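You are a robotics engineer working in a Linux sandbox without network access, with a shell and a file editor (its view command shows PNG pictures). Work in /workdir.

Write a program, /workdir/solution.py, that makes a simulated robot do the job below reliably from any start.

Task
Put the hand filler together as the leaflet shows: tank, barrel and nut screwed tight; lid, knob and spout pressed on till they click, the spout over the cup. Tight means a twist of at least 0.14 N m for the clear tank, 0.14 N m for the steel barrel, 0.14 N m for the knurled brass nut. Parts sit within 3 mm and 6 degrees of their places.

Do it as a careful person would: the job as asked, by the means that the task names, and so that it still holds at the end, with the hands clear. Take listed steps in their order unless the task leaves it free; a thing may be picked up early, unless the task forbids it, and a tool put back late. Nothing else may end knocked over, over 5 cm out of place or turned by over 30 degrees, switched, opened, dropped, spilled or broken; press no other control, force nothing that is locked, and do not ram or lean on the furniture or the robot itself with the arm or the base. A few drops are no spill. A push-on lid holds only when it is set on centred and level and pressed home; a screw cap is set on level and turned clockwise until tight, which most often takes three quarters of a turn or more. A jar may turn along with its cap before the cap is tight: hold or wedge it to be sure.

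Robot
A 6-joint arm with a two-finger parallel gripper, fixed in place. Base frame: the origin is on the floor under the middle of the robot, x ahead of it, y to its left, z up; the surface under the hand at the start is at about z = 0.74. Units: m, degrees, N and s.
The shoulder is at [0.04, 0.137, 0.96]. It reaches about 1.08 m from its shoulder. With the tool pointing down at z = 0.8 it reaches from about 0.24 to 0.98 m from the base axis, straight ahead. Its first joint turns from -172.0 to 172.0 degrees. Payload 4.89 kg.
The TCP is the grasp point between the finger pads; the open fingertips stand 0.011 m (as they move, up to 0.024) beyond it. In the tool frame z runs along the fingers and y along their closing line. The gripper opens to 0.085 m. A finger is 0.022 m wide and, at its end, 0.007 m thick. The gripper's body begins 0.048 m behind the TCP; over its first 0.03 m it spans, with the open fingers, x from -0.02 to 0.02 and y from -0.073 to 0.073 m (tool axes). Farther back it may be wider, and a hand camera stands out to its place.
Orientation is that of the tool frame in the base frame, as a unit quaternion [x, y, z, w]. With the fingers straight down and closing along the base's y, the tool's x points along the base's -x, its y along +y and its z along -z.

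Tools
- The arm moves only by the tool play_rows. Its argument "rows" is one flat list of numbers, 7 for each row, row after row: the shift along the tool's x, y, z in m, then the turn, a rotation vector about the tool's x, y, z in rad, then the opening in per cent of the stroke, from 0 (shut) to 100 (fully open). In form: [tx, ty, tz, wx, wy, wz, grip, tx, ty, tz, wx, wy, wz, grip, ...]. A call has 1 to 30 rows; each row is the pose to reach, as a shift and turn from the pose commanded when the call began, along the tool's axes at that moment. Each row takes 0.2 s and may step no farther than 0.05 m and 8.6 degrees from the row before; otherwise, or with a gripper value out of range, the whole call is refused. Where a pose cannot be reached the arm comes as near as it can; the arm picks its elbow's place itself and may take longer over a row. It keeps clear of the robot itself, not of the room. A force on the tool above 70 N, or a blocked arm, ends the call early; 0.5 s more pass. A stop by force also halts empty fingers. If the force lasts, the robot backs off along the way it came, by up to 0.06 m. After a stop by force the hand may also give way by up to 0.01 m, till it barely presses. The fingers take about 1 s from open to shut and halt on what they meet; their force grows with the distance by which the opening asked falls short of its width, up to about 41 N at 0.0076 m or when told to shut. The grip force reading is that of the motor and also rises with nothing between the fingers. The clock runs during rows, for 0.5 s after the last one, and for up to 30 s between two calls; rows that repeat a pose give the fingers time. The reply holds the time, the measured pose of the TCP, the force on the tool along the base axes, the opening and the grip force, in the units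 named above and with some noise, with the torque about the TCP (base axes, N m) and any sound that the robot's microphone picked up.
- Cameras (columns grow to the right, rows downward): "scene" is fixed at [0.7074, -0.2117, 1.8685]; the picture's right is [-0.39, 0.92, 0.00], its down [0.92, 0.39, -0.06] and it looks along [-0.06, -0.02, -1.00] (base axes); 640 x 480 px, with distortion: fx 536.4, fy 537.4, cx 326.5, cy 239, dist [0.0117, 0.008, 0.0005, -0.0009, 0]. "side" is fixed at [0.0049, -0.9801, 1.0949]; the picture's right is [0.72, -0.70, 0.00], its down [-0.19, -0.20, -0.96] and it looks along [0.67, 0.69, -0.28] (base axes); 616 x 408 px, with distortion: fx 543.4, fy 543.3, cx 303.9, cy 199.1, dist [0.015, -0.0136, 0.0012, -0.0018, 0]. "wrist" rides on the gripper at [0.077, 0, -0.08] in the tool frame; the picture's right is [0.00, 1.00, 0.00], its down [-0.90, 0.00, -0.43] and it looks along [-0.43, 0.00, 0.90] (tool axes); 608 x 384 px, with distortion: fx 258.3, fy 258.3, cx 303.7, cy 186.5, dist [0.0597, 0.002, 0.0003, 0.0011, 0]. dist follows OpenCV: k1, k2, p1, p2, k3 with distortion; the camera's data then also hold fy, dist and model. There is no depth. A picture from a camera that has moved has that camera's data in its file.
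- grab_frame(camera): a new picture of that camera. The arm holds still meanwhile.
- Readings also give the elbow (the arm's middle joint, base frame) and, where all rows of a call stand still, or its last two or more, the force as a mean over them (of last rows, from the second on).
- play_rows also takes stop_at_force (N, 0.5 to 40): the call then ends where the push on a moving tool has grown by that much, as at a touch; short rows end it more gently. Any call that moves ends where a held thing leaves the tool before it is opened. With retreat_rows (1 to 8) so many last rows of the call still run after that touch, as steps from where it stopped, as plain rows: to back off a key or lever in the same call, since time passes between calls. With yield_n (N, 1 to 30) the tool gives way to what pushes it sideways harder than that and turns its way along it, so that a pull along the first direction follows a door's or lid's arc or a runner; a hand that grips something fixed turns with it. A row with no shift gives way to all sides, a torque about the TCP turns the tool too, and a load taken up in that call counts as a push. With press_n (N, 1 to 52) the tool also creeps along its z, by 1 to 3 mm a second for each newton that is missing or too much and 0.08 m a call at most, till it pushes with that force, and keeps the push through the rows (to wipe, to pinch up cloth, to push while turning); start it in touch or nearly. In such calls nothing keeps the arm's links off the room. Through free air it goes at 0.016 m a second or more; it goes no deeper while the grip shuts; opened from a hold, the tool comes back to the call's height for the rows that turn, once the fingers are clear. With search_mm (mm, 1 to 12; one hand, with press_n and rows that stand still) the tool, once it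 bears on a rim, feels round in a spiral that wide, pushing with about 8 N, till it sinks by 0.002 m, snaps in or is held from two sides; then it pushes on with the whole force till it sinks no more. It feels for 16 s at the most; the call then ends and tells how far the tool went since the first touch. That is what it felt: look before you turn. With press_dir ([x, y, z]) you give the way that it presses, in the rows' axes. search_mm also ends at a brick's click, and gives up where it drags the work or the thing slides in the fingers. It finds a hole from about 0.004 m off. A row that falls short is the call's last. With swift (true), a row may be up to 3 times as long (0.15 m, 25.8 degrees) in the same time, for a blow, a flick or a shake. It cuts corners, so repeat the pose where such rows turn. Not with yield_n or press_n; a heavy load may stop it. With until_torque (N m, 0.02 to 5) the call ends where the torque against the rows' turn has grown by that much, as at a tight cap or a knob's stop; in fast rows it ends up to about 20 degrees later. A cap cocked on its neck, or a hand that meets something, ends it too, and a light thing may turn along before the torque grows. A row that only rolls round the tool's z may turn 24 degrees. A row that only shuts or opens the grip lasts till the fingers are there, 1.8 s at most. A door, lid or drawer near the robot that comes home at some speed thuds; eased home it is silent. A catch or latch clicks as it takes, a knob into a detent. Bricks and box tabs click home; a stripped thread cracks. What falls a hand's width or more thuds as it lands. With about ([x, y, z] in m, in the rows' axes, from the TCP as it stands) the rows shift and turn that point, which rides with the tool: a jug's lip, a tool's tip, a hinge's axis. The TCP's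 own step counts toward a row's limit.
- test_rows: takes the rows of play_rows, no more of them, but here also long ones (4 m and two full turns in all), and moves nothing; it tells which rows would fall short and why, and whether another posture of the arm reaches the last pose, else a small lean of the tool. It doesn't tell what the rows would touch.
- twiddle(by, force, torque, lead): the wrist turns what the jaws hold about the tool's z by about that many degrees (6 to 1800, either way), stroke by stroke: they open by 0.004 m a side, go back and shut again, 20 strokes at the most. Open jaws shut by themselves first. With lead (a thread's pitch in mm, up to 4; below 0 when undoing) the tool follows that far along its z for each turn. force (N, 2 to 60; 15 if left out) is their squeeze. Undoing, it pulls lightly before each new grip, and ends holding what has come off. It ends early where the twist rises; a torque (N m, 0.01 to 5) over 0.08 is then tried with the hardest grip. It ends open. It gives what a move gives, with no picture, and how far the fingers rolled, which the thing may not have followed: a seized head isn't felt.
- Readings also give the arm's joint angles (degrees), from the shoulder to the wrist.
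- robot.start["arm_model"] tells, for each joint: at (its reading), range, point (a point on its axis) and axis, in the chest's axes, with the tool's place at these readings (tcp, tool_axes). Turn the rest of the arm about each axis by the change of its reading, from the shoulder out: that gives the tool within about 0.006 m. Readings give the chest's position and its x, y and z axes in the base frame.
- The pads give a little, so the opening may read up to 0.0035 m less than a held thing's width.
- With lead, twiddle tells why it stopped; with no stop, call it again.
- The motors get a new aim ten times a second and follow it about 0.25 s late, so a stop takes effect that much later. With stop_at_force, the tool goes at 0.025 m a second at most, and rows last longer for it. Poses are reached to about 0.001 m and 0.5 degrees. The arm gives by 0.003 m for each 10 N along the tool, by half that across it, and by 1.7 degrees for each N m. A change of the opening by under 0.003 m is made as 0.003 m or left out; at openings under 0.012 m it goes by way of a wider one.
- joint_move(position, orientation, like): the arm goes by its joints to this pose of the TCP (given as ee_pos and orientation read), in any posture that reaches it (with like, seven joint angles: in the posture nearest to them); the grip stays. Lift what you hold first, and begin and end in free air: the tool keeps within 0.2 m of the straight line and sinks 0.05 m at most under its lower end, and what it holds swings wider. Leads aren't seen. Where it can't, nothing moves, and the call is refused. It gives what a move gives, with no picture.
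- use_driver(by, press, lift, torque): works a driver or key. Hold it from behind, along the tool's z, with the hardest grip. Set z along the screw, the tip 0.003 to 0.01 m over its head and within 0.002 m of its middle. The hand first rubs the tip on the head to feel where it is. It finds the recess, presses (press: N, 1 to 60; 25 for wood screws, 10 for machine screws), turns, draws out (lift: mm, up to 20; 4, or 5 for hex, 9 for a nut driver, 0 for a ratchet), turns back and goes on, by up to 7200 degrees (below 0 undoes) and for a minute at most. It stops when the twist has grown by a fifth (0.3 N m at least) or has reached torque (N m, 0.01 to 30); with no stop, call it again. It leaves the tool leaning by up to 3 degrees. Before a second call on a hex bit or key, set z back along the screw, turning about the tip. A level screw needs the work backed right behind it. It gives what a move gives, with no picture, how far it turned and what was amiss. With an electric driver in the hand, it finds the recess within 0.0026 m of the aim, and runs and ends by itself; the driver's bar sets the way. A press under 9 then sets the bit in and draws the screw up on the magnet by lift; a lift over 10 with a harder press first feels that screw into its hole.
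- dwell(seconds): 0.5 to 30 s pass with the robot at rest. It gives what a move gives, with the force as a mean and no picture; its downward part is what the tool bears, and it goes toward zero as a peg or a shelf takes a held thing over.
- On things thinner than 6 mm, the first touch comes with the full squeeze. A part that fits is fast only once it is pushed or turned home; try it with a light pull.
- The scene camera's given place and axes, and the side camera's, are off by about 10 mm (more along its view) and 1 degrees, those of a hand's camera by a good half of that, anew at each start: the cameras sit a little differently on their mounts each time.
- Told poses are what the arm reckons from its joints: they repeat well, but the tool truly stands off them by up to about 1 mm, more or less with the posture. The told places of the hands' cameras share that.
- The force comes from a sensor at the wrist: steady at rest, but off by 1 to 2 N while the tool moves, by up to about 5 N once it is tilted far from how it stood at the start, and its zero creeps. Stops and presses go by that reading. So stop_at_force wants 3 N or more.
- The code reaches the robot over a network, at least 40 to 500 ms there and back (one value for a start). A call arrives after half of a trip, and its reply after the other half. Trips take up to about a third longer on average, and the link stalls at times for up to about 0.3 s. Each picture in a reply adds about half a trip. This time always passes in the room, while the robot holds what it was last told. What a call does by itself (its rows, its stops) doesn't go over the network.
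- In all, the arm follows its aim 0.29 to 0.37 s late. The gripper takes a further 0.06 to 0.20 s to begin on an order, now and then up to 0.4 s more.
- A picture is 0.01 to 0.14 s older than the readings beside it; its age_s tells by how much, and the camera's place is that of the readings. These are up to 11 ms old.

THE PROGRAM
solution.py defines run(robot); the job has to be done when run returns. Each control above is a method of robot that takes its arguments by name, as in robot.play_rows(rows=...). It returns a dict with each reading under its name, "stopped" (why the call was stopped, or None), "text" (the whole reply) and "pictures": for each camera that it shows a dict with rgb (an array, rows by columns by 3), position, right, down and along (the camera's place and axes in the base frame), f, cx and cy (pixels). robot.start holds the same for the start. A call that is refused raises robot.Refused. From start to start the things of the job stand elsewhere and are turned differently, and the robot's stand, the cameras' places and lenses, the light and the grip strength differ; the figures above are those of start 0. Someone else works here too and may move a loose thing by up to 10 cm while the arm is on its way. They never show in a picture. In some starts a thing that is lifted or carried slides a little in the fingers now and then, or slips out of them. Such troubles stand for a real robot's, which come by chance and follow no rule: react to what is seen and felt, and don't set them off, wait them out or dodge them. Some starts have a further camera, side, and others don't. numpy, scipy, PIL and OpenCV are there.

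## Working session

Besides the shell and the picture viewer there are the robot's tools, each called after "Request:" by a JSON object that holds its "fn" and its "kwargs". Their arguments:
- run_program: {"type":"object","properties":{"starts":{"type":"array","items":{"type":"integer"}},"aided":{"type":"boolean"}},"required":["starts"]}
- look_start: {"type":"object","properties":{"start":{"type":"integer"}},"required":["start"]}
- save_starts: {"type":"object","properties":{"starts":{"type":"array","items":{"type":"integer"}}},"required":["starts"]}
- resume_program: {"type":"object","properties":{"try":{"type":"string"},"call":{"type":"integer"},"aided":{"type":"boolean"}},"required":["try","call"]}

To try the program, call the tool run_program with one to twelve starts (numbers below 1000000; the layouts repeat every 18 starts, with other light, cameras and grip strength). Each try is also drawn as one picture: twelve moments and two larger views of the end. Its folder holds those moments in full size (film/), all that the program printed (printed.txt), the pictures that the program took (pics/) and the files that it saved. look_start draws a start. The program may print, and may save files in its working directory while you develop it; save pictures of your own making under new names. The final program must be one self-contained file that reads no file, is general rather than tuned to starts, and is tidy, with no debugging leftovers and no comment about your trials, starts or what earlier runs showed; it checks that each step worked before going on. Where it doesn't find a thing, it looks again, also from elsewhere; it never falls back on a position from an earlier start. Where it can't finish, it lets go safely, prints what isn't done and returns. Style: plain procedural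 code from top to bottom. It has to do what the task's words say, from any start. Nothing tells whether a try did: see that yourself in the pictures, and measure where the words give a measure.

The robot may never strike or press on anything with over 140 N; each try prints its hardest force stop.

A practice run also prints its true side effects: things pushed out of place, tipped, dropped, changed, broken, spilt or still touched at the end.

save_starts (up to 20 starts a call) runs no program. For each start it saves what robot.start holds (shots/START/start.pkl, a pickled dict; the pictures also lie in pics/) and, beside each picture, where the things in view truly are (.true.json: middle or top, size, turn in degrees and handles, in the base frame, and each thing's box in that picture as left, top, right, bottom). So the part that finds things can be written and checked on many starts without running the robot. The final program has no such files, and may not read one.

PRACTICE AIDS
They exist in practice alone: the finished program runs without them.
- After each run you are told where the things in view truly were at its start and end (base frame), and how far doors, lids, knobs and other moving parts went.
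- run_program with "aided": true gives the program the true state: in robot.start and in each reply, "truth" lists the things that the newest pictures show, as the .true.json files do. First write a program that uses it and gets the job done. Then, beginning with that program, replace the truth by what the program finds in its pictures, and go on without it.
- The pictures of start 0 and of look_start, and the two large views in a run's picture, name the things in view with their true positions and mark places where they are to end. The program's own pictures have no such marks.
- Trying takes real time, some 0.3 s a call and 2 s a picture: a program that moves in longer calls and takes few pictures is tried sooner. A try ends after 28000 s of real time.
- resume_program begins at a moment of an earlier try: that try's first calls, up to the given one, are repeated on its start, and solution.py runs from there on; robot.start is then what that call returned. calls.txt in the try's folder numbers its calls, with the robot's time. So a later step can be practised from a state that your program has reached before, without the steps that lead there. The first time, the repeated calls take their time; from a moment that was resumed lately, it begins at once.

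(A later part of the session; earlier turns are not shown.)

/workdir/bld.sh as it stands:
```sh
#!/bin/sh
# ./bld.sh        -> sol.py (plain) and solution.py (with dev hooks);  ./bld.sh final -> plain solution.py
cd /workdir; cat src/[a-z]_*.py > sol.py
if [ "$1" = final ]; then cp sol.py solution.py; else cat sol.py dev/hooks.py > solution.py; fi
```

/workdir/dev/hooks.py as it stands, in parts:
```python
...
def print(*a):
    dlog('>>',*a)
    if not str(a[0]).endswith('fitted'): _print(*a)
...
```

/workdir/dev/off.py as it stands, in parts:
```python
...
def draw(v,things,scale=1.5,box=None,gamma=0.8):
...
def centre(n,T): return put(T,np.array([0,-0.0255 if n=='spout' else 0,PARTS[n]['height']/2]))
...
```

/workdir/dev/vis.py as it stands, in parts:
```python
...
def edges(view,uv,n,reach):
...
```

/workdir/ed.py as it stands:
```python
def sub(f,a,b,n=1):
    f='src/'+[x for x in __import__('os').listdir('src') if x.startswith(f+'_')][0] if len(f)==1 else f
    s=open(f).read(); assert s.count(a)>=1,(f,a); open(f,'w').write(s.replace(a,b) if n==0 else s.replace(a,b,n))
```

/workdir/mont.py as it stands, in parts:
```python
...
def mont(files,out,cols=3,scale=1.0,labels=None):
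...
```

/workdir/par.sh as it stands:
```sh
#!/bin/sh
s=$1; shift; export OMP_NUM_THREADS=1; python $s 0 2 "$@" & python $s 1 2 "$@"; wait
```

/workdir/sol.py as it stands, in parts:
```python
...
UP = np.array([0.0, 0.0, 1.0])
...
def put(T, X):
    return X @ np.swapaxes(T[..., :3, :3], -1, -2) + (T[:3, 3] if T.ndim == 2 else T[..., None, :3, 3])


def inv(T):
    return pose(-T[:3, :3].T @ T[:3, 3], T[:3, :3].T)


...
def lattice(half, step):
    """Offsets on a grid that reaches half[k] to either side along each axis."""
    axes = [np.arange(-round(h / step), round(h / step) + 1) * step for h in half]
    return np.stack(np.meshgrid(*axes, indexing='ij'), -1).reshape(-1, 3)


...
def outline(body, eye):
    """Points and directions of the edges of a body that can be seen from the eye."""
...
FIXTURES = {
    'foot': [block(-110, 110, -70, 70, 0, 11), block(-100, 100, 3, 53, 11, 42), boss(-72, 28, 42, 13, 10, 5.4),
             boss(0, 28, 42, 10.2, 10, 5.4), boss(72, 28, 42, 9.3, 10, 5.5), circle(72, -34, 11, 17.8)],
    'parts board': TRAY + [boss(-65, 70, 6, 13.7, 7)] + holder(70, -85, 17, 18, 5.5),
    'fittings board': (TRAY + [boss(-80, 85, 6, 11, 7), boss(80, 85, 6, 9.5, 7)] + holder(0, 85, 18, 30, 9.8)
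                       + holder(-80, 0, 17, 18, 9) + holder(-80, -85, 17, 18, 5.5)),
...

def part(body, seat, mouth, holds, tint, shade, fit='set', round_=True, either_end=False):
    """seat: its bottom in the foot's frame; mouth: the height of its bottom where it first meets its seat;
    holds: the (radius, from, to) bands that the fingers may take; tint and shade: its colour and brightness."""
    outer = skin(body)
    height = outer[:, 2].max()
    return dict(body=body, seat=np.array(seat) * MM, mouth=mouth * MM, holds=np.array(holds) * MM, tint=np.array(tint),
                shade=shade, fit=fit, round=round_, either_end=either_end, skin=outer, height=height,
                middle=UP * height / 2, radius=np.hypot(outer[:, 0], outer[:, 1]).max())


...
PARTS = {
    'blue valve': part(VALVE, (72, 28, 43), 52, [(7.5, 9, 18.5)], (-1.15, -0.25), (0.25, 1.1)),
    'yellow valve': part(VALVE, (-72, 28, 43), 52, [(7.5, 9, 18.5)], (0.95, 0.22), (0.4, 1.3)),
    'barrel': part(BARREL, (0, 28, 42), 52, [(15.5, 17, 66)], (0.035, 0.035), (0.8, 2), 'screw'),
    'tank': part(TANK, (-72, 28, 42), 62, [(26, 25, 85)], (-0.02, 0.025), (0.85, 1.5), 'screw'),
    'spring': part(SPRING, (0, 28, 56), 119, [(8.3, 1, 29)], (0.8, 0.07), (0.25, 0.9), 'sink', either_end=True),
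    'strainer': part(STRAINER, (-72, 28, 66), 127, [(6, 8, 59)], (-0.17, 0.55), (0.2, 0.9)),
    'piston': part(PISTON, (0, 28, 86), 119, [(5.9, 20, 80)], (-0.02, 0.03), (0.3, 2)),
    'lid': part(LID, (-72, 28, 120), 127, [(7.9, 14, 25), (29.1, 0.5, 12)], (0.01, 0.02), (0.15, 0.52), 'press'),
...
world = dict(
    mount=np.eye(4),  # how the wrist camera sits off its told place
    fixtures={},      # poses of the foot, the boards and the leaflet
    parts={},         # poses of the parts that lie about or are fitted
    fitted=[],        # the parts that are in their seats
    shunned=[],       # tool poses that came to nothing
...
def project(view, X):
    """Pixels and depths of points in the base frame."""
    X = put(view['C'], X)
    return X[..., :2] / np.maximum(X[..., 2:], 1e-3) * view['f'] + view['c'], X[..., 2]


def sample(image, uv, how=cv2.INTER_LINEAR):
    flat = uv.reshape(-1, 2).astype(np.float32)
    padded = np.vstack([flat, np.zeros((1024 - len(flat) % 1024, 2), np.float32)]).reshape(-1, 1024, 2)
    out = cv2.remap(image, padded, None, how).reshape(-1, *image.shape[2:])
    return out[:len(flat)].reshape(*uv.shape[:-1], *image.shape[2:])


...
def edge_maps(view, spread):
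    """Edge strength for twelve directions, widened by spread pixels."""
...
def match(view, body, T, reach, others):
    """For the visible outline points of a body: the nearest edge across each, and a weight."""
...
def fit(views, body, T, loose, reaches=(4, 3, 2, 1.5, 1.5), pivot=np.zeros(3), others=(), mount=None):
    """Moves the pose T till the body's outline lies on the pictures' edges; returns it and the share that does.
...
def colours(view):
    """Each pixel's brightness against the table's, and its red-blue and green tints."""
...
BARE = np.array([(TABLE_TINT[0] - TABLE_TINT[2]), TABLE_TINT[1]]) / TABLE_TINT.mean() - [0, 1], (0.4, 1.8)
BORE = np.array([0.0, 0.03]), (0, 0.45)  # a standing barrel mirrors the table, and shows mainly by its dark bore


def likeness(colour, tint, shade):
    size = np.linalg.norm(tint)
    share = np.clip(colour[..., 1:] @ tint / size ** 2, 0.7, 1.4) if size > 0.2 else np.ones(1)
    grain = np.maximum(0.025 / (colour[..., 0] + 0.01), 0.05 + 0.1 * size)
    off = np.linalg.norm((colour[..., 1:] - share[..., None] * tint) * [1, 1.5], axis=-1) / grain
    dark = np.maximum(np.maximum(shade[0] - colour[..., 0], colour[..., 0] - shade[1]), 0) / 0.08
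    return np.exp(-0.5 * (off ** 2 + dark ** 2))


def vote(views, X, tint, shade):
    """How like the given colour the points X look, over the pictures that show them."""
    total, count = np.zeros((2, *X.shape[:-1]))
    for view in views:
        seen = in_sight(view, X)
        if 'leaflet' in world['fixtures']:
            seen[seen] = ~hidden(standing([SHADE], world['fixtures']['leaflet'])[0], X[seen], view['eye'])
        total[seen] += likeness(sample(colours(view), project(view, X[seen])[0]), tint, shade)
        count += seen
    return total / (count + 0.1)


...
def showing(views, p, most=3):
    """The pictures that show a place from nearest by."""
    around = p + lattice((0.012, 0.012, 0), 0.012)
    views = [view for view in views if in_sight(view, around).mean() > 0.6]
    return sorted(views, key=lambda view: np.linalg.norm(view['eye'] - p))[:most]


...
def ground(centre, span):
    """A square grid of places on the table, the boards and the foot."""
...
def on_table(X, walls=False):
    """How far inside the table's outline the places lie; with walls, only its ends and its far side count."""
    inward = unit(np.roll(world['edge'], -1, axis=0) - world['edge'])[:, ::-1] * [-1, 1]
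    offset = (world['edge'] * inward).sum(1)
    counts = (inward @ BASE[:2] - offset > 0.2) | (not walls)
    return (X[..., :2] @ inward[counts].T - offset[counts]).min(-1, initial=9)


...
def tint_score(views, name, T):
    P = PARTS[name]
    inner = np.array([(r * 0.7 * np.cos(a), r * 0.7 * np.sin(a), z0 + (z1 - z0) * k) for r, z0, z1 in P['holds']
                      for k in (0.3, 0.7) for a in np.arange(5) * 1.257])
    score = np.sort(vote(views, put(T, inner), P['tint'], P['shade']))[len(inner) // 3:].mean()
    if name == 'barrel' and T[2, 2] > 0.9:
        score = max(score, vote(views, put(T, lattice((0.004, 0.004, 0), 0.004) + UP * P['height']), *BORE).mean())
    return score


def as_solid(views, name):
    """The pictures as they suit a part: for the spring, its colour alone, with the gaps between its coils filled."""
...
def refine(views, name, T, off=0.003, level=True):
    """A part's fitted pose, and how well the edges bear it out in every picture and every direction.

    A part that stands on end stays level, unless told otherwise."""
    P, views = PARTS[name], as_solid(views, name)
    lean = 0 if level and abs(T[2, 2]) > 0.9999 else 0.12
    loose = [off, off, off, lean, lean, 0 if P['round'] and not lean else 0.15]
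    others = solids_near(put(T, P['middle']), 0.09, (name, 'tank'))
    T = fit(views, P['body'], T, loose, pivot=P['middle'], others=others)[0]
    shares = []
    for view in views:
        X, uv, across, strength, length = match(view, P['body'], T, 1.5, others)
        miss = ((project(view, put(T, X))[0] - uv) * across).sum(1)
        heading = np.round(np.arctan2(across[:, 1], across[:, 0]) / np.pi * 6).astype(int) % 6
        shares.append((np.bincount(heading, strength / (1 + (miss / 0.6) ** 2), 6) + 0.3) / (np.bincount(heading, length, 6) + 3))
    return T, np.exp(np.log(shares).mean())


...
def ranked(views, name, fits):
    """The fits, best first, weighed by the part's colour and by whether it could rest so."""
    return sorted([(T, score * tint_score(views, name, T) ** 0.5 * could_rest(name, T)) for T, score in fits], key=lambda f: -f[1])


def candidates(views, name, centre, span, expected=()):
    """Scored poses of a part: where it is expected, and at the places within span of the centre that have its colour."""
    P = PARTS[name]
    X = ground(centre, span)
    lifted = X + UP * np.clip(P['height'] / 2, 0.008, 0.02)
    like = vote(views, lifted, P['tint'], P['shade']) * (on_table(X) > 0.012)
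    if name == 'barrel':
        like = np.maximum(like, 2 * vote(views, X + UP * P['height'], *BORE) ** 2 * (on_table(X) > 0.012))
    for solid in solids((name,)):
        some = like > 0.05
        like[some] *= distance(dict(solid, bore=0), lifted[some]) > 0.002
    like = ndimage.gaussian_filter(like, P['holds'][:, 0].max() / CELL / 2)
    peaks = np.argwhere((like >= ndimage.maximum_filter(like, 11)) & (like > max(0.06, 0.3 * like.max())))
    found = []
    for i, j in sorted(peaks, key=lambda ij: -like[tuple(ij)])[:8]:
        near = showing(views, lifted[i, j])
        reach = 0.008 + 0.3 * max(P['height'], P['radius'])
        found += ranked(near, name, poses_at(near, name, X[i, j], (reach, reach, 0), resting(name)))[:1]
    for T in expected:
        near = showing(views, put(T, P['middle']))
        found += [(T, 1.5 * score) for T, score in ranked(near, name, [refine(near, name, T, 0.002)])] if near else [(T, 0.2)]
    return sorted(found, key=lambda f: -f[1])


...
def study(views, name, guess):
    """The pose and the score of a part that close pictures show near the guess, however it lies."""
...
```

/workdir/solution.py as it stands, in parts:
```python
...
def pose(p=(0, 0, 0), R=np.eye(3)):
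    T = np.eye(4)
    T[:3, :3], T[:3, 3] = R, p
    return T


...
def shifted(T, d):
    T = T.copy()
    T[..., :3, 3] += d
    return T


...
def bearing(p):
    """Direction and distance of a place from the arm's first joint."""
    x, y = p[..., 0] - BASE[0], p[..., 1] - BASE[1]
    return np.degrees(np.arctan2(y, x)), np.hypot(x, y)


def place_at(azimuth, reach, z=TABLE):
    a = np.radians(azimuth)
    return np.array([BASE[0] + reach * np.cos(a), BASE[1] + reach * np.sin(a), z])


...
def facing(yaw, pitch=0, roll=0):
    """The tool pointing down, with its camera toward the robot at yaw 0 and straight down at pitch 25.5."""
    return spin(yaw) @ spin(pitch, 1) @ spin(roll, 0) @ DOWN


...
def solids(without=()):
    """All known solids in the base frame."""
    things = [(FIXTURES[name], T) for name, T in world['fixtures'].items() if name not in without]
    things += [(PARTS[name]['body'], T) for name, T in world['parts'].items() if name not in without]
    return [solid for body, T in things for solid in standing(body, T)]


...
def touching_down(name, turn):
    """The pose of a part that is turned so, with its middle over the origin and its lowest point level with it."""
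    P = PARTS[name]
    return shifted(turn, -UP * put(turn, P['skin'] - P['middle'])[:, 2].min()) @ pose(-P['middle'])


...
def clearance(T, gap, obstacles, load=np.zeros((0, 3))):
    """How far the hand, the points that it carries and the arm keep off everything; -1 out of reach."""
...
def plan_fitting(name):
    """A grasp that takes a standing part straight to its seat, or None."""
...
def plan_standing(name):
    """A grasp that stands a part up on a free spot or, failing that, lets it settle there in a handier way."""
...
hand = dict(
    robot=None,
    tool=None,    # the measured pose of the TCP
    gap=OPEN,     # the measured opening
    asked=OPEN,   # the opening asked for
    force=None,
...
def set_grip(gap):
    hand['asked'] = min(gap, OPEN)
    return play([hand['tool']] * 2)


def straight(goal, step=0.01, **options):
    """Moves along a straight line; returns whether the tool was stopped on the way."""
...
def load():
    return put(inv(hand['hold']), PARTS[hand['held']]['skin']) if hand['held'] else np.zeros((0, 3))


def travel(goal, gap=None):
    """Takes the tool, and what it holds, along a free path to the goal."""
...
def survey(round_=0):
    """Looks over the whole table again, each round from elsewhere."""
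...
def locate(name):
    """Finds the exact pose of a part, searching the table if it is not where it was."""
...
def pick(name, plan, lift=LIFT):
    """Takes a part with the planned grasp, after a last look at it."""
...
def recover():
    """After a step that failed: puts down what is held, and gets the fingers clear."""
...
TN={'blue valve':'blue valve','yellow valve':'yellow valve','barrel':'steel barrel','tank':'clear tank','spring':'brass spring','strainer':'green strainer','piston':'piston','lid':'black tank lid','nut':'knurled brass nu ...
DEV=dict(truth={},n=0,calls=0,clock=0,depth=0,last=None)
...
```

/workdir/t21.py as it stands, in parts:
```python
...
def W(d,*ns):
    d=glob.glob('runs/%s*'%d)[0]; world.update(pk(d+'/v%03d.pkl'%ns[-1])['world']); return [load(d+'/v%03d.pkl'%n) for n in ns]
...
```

View /workdir/v/a.png

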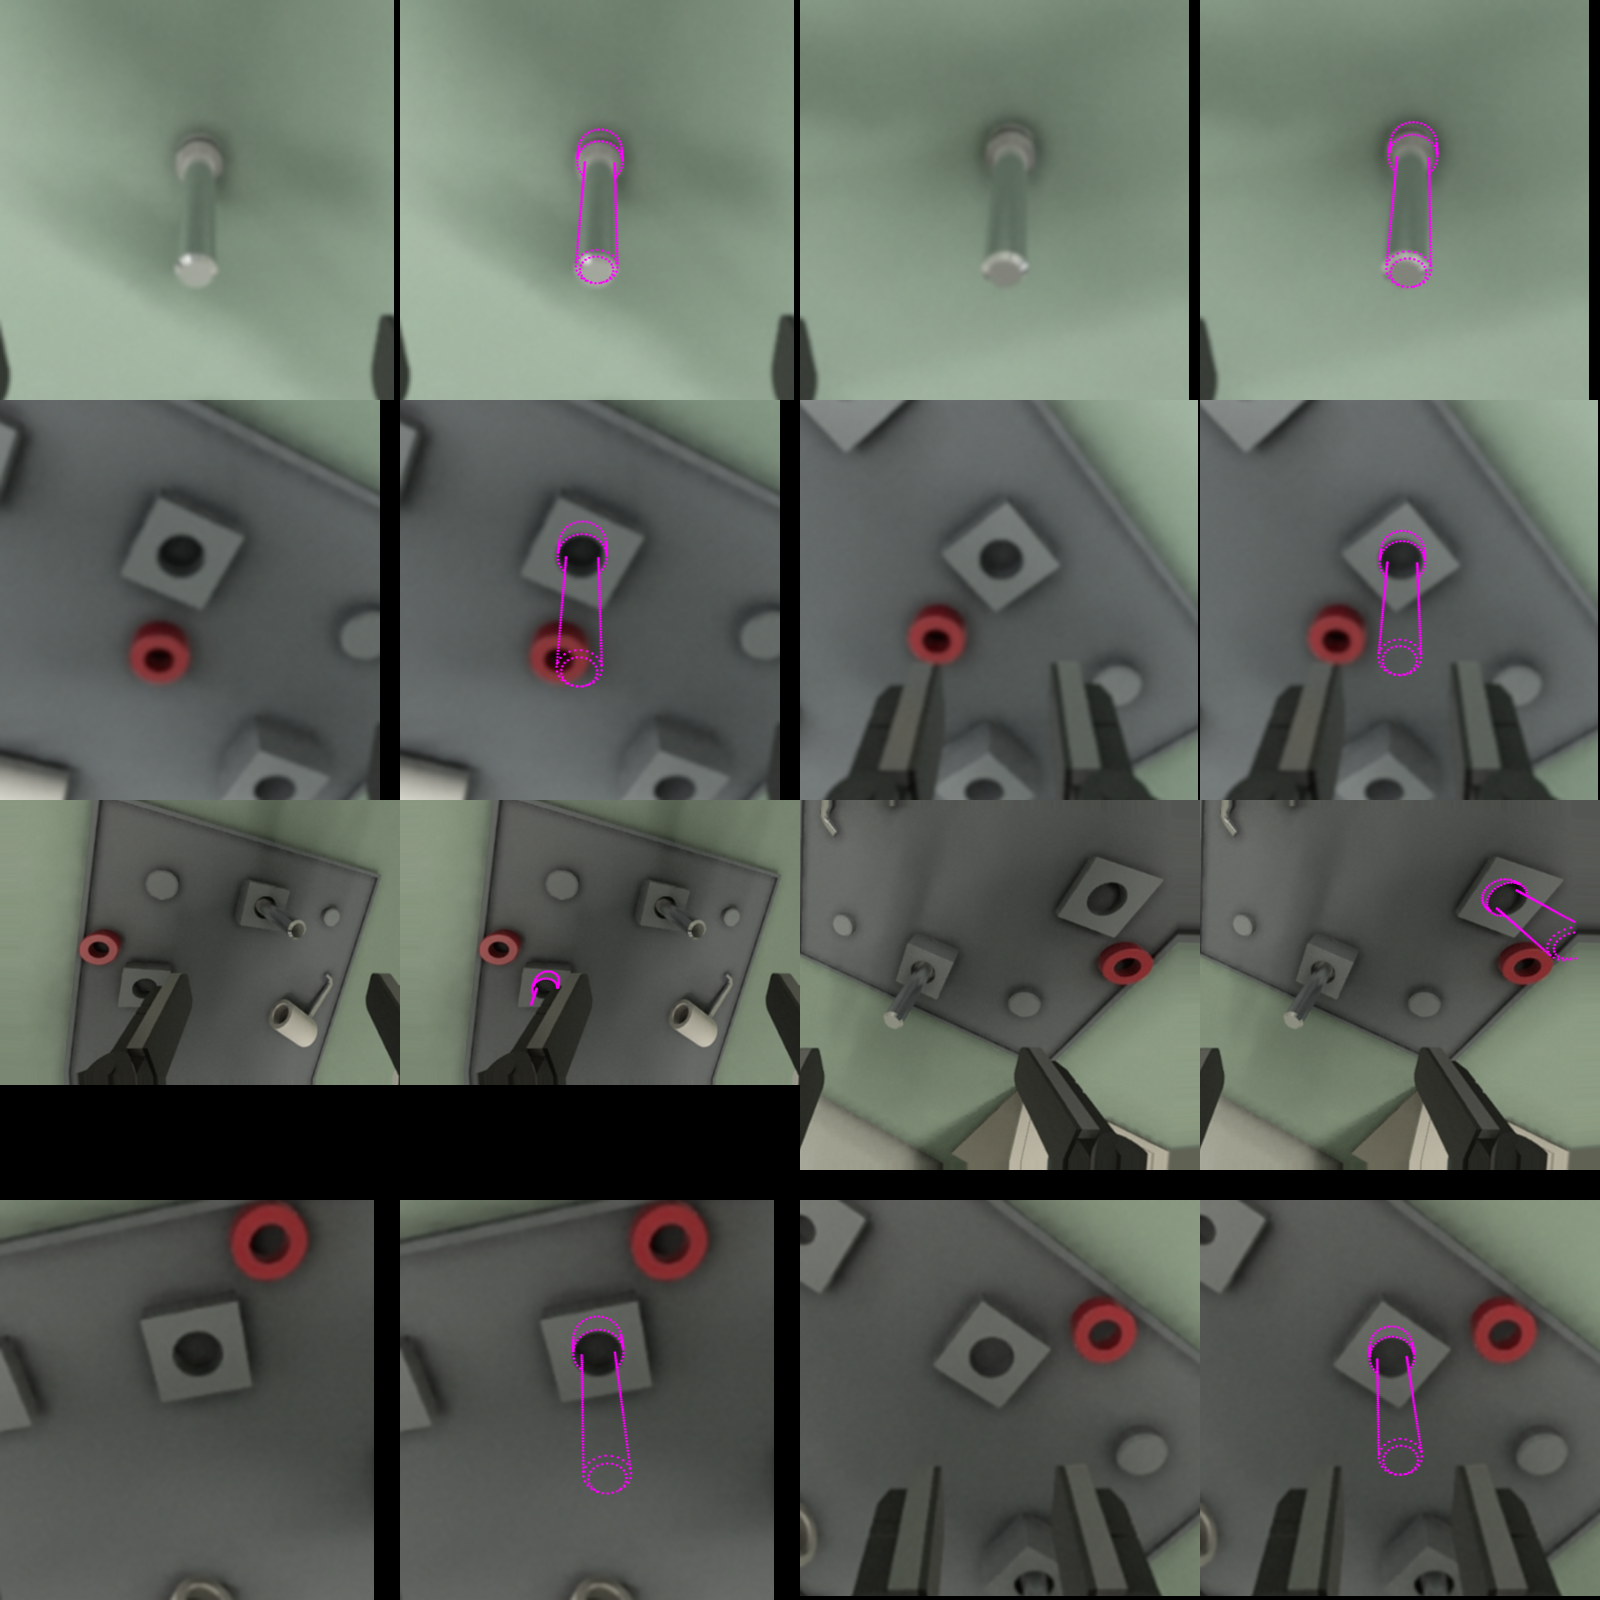

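```bash
cd /workdir && cat > x_.py <<'E'
from ed import sub
sub('b','''def part(body, seat, mouth, holds, tint, shade, fit='set', round_=True, either_end=False):
    """seat: its bottom in the foot's frame; mouth: the height of its bottom where it first meets its seat;
    holds: the (radius, from, to) bands that the fingers may take; tint and shade: its colour and brightness."""''',
'''def part(body, seat, mouth, holds, tint, shade, fit='set', round_=True, either_end=False, top=None):
    """seat: its bottom in the foot's frame; mouth: the height of its bottom where it first meets its seat;
    holds: the (radius, from, to) bands that the fingers may take; tint and shade: its colour and brightness;
    top: the tint and shade of its upper end, for a part whose sides mirror the table when it stands."""''')
sub('b',"either_end=either_end, skin=outer, height=height,","either_end=either_end, top=top, skin=outer, height=height,")
sub('b',"(0.035, 0.035), (0.8, 2), 'screw'),","(0.035, 0.035), (0.8, 2), 'screw', top=((0, 0.03), (0, 0.45))),")
sub('b',"(-0.02, 0.03), (0.3, 2)),","(-0.02, 0.03), (0.3, 2), top=((0.02, 0.03), (0.7, 2))),")
sub('c',"BORE = np.array([0.0, 0.03]), (0, 0.45)  # a standing barrel mirrors the table, and shows mainly by its dark bore\n","")
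sub('c',"    size = np.linalg.norm(tint)\n","    tint, size = np.array(tint), np.linalg.norm(tint)\n")
sub('b',"tint=np.array(tint),","tint=tint,")
sub('c','''def vote(views, X, tint, shade):
    """How like the given colour the points X look, over the pictures that show them."""''','''def known_edges(view):
    """The pixels on which the edges of the foot and the boards lie."""
    key = b''.join(T.tobytes() for T in world['fixtures'].values())
    if key not in view['maps']:
        mask = view['maps'][key] = np.zeros(view['near'].shape, np.uint8)
        for name, T in world['fixtures'].items():
            X, D = outline(FIXTURES[name], put(inv(T), view['eye']))
            ends, depth = project(view, put(T, X[:, None] + D[:, None] * [[-0.004], [0.004]]))
            cv2.polylines(mask, list((4 * ends[depth.min(1) > 0.03]).astype(np.int32)), False, 1, 3, shift=2)
    return view['maps'][key]


def strange_edges(view):
    """For each pixel, how many edges lie around it that neither the foot nor a board accounts for."""
    unknown = 1 - cv2.dilate(known_edges(view), np.ones((5, 5), np.uint8))
    return cv2.GaussianBlur(edge_maps(view, 0).max(0) * unknown / np.float32(255), (0, 0), 4)


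def vote(views, X, tint, shade, edgy=False):
    """How like the given colour the points X look, over the pictures that show them; with edgy, only among strange edges."""''')
sub('c','''        total[seen] += likeness(sample(colours(view), project(view, X[seen])[0]), tint, shade)
''','''        uv = project(view, X[seen])[0]
        total[seen] += likeness(sample(colours(view), uv), tint, shade) * (3 * sample(strange_edges(view), uv) if edgy else 1)
''')
sub('d','''    if name == 'barrel' and T[2, 2] > 0.9:
        score = max(score, vote(views, put(T, lattice((0.004, 0.004, 0), 0.004) + UP * P['height']), *BORE).mean())''','''    if P['top'] and T[2, 2] > 0.9:
        score = max(score, vote(views, put(T, lattice((0.003, 0.003, 0), 0.003) + UP * P['height']), *P['top']).mean())''')
sub('d','''    like = vote(views, lifted, P['tint'], P['shade']) * (on_table(X) > 0.012)
    if name == 'barrel':
        like = np.maximum(like, 2 * vote(views, X + UP * P['height'], *BORE) ** 2 * (on_table(X) > 0.012))
''','''    like_a_board = name == 'piston'
    like = vote(views, lifted, P['tint'], P['shade'], like_a_board)
    if P['top']:
        like = np.maximum(like, 2 * vote(views, X + UP * P['height'], *P['top'], like_a_board) ** 2)
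    like *= on_table(X) > 0.012
''')
sub('d','''    P, views = PARTS[name], as_solid(views, name)
    lean''','''    P, seen = PARTS[name], as_solid(views, name)
    lean''')
sub('d','''    T = fit(views, P['body'], T, loose, pivot=P['middle'], others=others)[0]
    shares = []
    for view in views:
        X, uv, across, strength, length = match(view, P['body'], T, 1.5, others)
        miss = ((project(view, put(T, X))[0] - uv) * across).sum(1)
        heading = np.round(np.arctan2(across[:, 1], across[:, 0]) / np.pi * 6).astype(int) % 6
        shares.append((np.bincount(heading, strength / (1 + (miss / 0.6) ** 2), 6) + 0.3) / (np.bincount(heading, length, 6) + 3))
''','''    T = fit(seen, P['body'], T, loose, pivot=P['middle'], others=others)[0]
    shares = []
    for view, solid_view in zip(views, seen):
        X, uv, across, strength, length = match(solid_view, P['body'], T, 1.5, others)
        miss = ((project(view, put(T, X))[0] - uv) * across).sum(1)
        heading = np.round(np.arctan2(across[:, 1], across[:, 0]) / np.pi * 6).astype(int) % 6
        new = 1 - sample(known_edges(view), uv, cv2.INTER_NEAREST)
        hits, tries = (np.bincount(heading, new * w, 6) for w in (strength / (1 + (miss / 0.6) ** 2), length))
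        shares.append((hits + 0.3) / (tries + 3))
''')
E
python x_.py; ./bld.sh; cat > t33.py <<'E'
from t21 import *
O=[o for o in pk('sc%s.pkl'%sys.argv[1]) if not (o['main'] and not o['true'])]; last=None
for o in O:
    if (o['d'],o['v'])!=last: vs=W(o['d'][5:],o['v']-1,o['v']); last=(o['d'],o['v'])
    n=o['name']; o['new']=ranked(vs,n,[refine(vs,n,o['T'])])[0][1]
pickle.dump(O,open('ft%s.pkl'%sys.argv[1],'wb'))
E
./par.sh t33.py; cat > t34.py <<'E'
from t21 import *
O=pk('ft0.pkl')+pk('ft1.pkl')
for n in PARTS:
    t=sorted(o['new'] for o in O if o['name']==n and o['true']); F=sorted(o['new'] for o in O if o['name']==n and not o['true'])
    print('  %-12s true n=%d'%(n,len(t)),np.round(t[:4],2),'med %.2f'%np.median(t),'| false n=%d'%len(F),np.round(F[-6:],2))
for r,v in (('030_start115',69),('030_start115',79),('030_start115',81),('030_start115',94),('030_start115',111),('030_start126',63),('030_start126',65),('030_start126',68),('030_start126',85),('030_start126',89)):
    vs=W(r,v-1,v); G=world['parts']['piston']; t=vs[1]['truth'].get('piston') or vs[0]['truth'].get('piston')
    f=[study(vs,'piston',G)]+[study(vs,'piston',T) for T,_ in candidates(vs,'piston',G[:3,3],0.12)[:2]]
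    print(r,v,[('%.2f'%s,round(np.linalg.norm(centre('piston',T)-t['centre'])*1000) if t else None) for T,s in f])
vs=W('030_start115',*range(70,78)); world['parts'].pop('piston',None); t0=time.time()
print([('%.2f'%s,round(np.linalg.norm(centre('piston',T)-[0.436, -0.417, 0.781])*1000)) for T,s in candidates(vs,'piston',world['fixtures']['foot'][:3,3],0.76)],time.time()-t0)
E
OMP_NUM_THREADS=1 python t34.py
```

```text
  blue valve   true n=32 [0.13 0.15 0.17 0.18] med 0.24 | false n=0 []
  yellow valve true n=34 [0.18 0.19 0.2  0.2 ] med 0.37 | false n=0 []
  barrel       true n=63 [0.18 0.2  0.22 0.22] med 0.31 | false n=8 [0.04 0.04 0.04 0.05 0.05 0.08]
  tank         true n=51 [0.18 0.23 0.23 0.24] med 0.36 | false n=31 [0.09 0.1  0.11 0.11 0.11 0.12]
  spring       true n=23 [0.11 0.16 0.2  0.2 ] med 0.29 | false n=1 [0.05]
  strainer     true n=29 [0.21 0.27 0.27 0.28] med 0.33 | false n=0 []
  piston       true n=38 [0.19 0.2  0.21 0.21] med 0.31 | false n=61 [0.11 0.12 0.12 0.13 0.14 0.14]
  lid          true n=37 [0.3  0.33 0.34 0.34] med 0.40 | false n=4 [0.02 0.05 0.05 0.06]
  nut          true n=33 [0.34 0.35 0.37 0.37] med 0.46 | false n=1 [0.09]
  ring         true n=34 [0.26 0.28 0.28 0.29] med 0.43 | false n=0 []
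  knob         true n=42 [0.25 0.28 0.3  0.32] med 0.45 | false n=6 [0.05 0.05 0.06 0.07 0.07 0.08]
  cup          true n=30 [0.4  0.42 0.5  0.5 ] med 0.60 | false n=0 []
  spout        true n=53 [0.23 0.25 0.27 0.28] med 0.38 | false n=66 [0.09 0.1  0.11 0.11 0.11 0.11]
030_start115 69 [('0.31', 1), ('0.29', 1), ('0.07', 200)]
030_start115 79 [('0.05', 462), ('0.05', 399), ('0.05', 392)]
030_start115 81 [('0.11', 309), ('0.10', 321), ('0.09', 222)]
030_start115 94 [('0.05', 462), ('0.08', 411), ('0.05', 370)]
030_start115 111 [('0.07', 298), ('0.09', 331), ('0.07', 338)]
030_start126 63 [('0.16', 4), ('0.17', 4), ('0.21', 2)]
030_start126 65 [('0.06', 116), ('0.06', 118), ('0.04', 139)]
030_start126 68 [('0.03', 117), ('0.21', 5), ('0.13', 129)]
030_start126 85 [('0.22', 1), ('0.08', 147), ('0.10', 82)]
030_start126 89 [('0.25', 2), ('0.08', 144), ('0.04', 91)]
[('0.12', 689), ('0.11', 352), ('0.05', 903), ('0.02', 460), ('0.01', 716), ('0.01', 504), ('0.01', 728), ('0.01', 795)] 2.7622909545898438
```

```bash
cd /workdir && cat > x_.py <<'E'
from ed import sub
sub('d',"        new = 1 - sample(known_edges(view), uv, cv2.INTER_NEAREST)\n","        new = 1 - P['grey'] * sample(known_edges(view), uv, cv2.INTER_NEAREST)\n")
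sub('b',"either_end=either_end, top=top, skin=outer, height=height,","either_end=either_end, top=top, grey=np.hypot(*tint) < 0.2,\n                skin=outer, height=height,")
E
python x_.py; ./bld.sh; cat > t35.py <<'E'
from t21 import *
vs=W('030_start115',*range(70,78)); world['parts'].pop('piston',None); P=PARTS['piston']
p=np.array([0.436,-0.417,0.74]); X=ground(p,0.016)
print(vote(vs,X+UP*0.082,*P['top']).round(2)); print(vote(vs,X+UP*0.082,*P['top'],True).round(2))
ims=[]
for v in showing(vs,p,4):
    uv=project(v,p+UP*0.082)[0]; print(sample(colours(v),uv[None]),sample(strange_edges(v),uv[None]))
    ims.append(draw(v,[],380,p+UP*.04+lattice((.04,.04,.04),.04)))
mont(ims,'v/a.png',4)
E
OMP_NUM_THREADS=1 python t35.py
```

```text
[[0.09 0.09 0.09 0.1  0.08 0.1  0.11 0.11 0.11]
 [0.06 0.07 0.07 0.09 0.09 0.1  0.1  0.1  0.11]
 [0.07 0.07 0.05 0.24 0.4  0.13 0.1  0.11 0.09]
 [0.07 0.06 0.09 0.6  0.91 0.3  0.1  0.1  0.1 ]
 [0.09 0.09 0.12 0.81 0.86 0.37 0.09 0.1  0.13]
 [0.07 0.08 0.08 0.38 0.48 0.15 0.09 0.12 0.12]
 [0.09 0.1  0.09 0.08 0.09 0.07 0.1  0.12 0.13]
 [0.11 0.11 0.08 0.08 0.07 0.08 0.09 0.12 0.11]
 [0.11 0.12 0.09 0.08 0.08 0.08 0.09 0.11 0.11]]
[[0.03 0.03 0.03 0.03 0.02 0.01 0.   0.   0.  ]
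 [0.02 0.03 0.04 0.05 0.04 0.02 0.01 0.   0.  ]
 [0.04 0.05 0.04 0.21 0.33 0.07 0.03 0.01 0.  ]
 [0.04 0.04 0.09 0.69 0.97 0.23 0.04 0.02 0.  ]
 [0.04 0.05 0.11 0.91 0.92 0.3  0.04 0.02 0.  ]
 [0.02 0.04 0.06 0.34 0.44 0.09 0.03 0.01 0.  ]
 [0.03 0.05 0.05 0.06 0.06 0.02 0.02 0.01 0.  ]
 [0.04 0.05 0.03 0.04 0.02 0.03 0.02 0.01 0.  ]
 [0.04 0.06 0.02 0.02 0.03 0.03 0.03 0.01 0.  ]]
[[0.5614 0.0356 0.0415]] [0.0634]
[[1.0573 0.0139 0.0296]] [0.3081]
[[0.827  0.0468 0.0443]] [0.411]
[[0.2645 0.0543 0.0698]] [0.3065]
```

View /workdir/v/a.png

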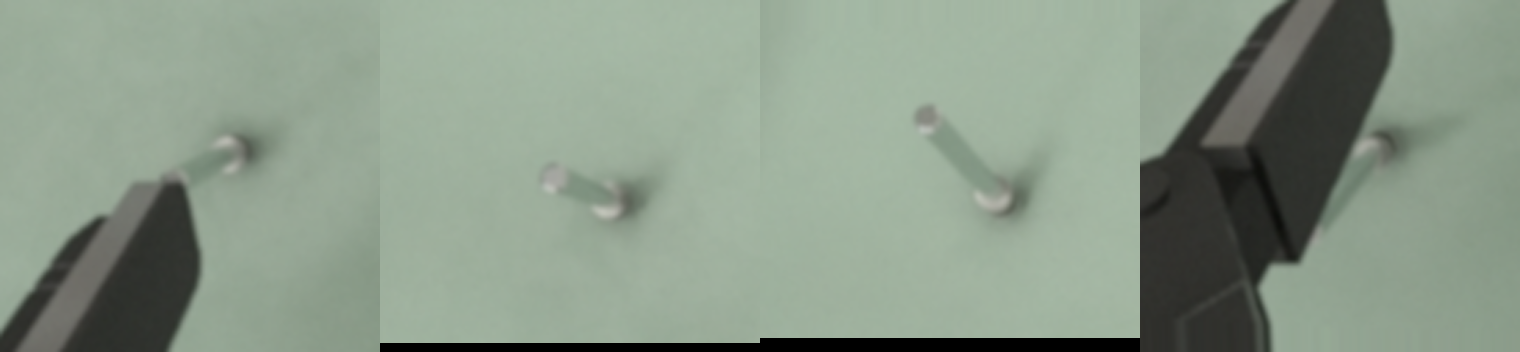

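```bash
cd /workdir && cat > x_.py <<'E'
from ed import sub
sub('c','''def strange_edges(view):
    """For each pixel, how many edges lie around it that neither the foot nor a board accounts for."""
    unknown = 1 - cv2.dilate(known_edges(view), np.ones((5, 5), np.uint8))
    return cv2.GaussianBlur(edge_maps(view, 0).max(0) * unknown / np.float32(255), (0, 0), 4)


def vote(views, X, tint, shade, edgy=False):
    """How like the given colour the points X look, over the pictures that show them; with edgy, only among strange edges."""''','''def strange_edges(view, name):
    """For each pixel, how many edges lie around it that nothing but the named part can account for."""
    known = known_edges(view).copy()
    for other, T in world['parts'].items():
        uv, depth = project(view, put(T, PARTS[other]['skin']))
        if other != name and depth.min() > 0.03:
            cv2.fillConvexPoly(known, cv2.convexHull(uv.astype(np.int32)), 1)
    strange = edge_maps(view, 0).max(0) * (1 - cv2.dilate(known, np.ones((5, 5), np.uint8)))
    return np.minimum(cv2.GaussianBlur(strange / np.float32(80), (0, 0), 4), 1)


def vote(views, X, tint, shade, strange=None):
    """How like the given colour the points X look, over the pictures that show them.

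    With the name of a part for strange, only points count that lie among edges which may be its own."""''')
sub('c',"(3 * sample(strange_edges(view), uv) if edgy else 1)","(sample(strange_edges(view, strange), uv) if strange else 1)")
sub('d',"    like_a_board = name == 'piston'\n","    strange = name if name == 'piston' else None  # it has the colour of the boards\n")
sub('d',"like_a_board","strange",0)
E
python x_.py; ./bld.sh; cat > t35.py <<'E'
from t21 import *
vs=W('030_start115',*range(70,78)); world['parts']=pk('runs/030_start115/v078.pkl')['world']['parts']; world['parts'].pop('piston',None); t0=time.time()
print([('%.2f'%s,round(np.linalg.norm(centre('piston',T)-[0.436, -0.417, 0.781])*1000)) for T,s in candidates(vs,'piston',world['fixtures']['foot'][:3,3],0.76)],time.time()-t0)
E
OMP_NUM_THREADS=1 python t35.py
cat > dev/scatter.py <<'E'

# ---- DEV stress test: put parts down in odd poses, forget them, then do the job
_gb=get_bearings
def get_bearings(start):
    _gb(start)
    rng=np.random.default_rng(int(abs(start['pictures']['scene']['position'][0])*1e6))
    names=['piston']+list(rng.choice(['strainer','spring','nut','ring','lid','blue valve','yellow valve','cup','knob'],4,replace=False))
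    for name in names:
        try:
            recover(); locate(name); plan=plan_fitting(name) or plan_standing(name)
            if not plan: continue
            pick(name,plan); P=PARTS[name]; foot=world['fixtures']['foot'][:3,3]
            for _ in range(300):
                p=place_at(bearing(foot)[0]+rng.uniform(-35,35),rng.uniform(0.45,0.85))
                if on_table(p)<0.1 or np.linalg.norm((p-foot)[:2])<0.13: continue
                R=facing(bearing(p)[0]+rng.uniform(-90,90),rng.choice([-1,1])*rng.uniform(40,65),rng.uniform(-20,20))@inv(hand['hold']); R[:3,3]=0
                T=pose(p+UP*rng.uniform(0.03,0.06))@touching_down(name,R)@hand['hold']
                if clearance(T[None],hand['gap']+0.02,solids((name,)),load())[0]>0.015: break
            travel(T); hand['held']=None; set_grip(hand['gap']+0.02); straight(shifted(hand['tool'],UP*0.05)); world['parts'].pop(name)
            print('scattered',name,p)
        except (Trouble,Stuck) as t: print('scatter',name,t)
    world['shunned']=[]; survey(); print('after scatter',[(n,t.get('tilt')) for n in names for t in [TRUTH.get(TN[n],{})]])
TRUTH={}
_lk2=look
def look():
    v=_lk2(); TRUTH.update(DEV['truth']); return v
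E
cat dev/scatter.py >> solution.py
```

```text
[('0.04', 883), ('0.04', 767), ('0.01', 494), ('0.01', 688), ('0.01', 754), ('0.01', 753), ('0.01', 848), ('0.01', 751)] 3.376349925994873
```

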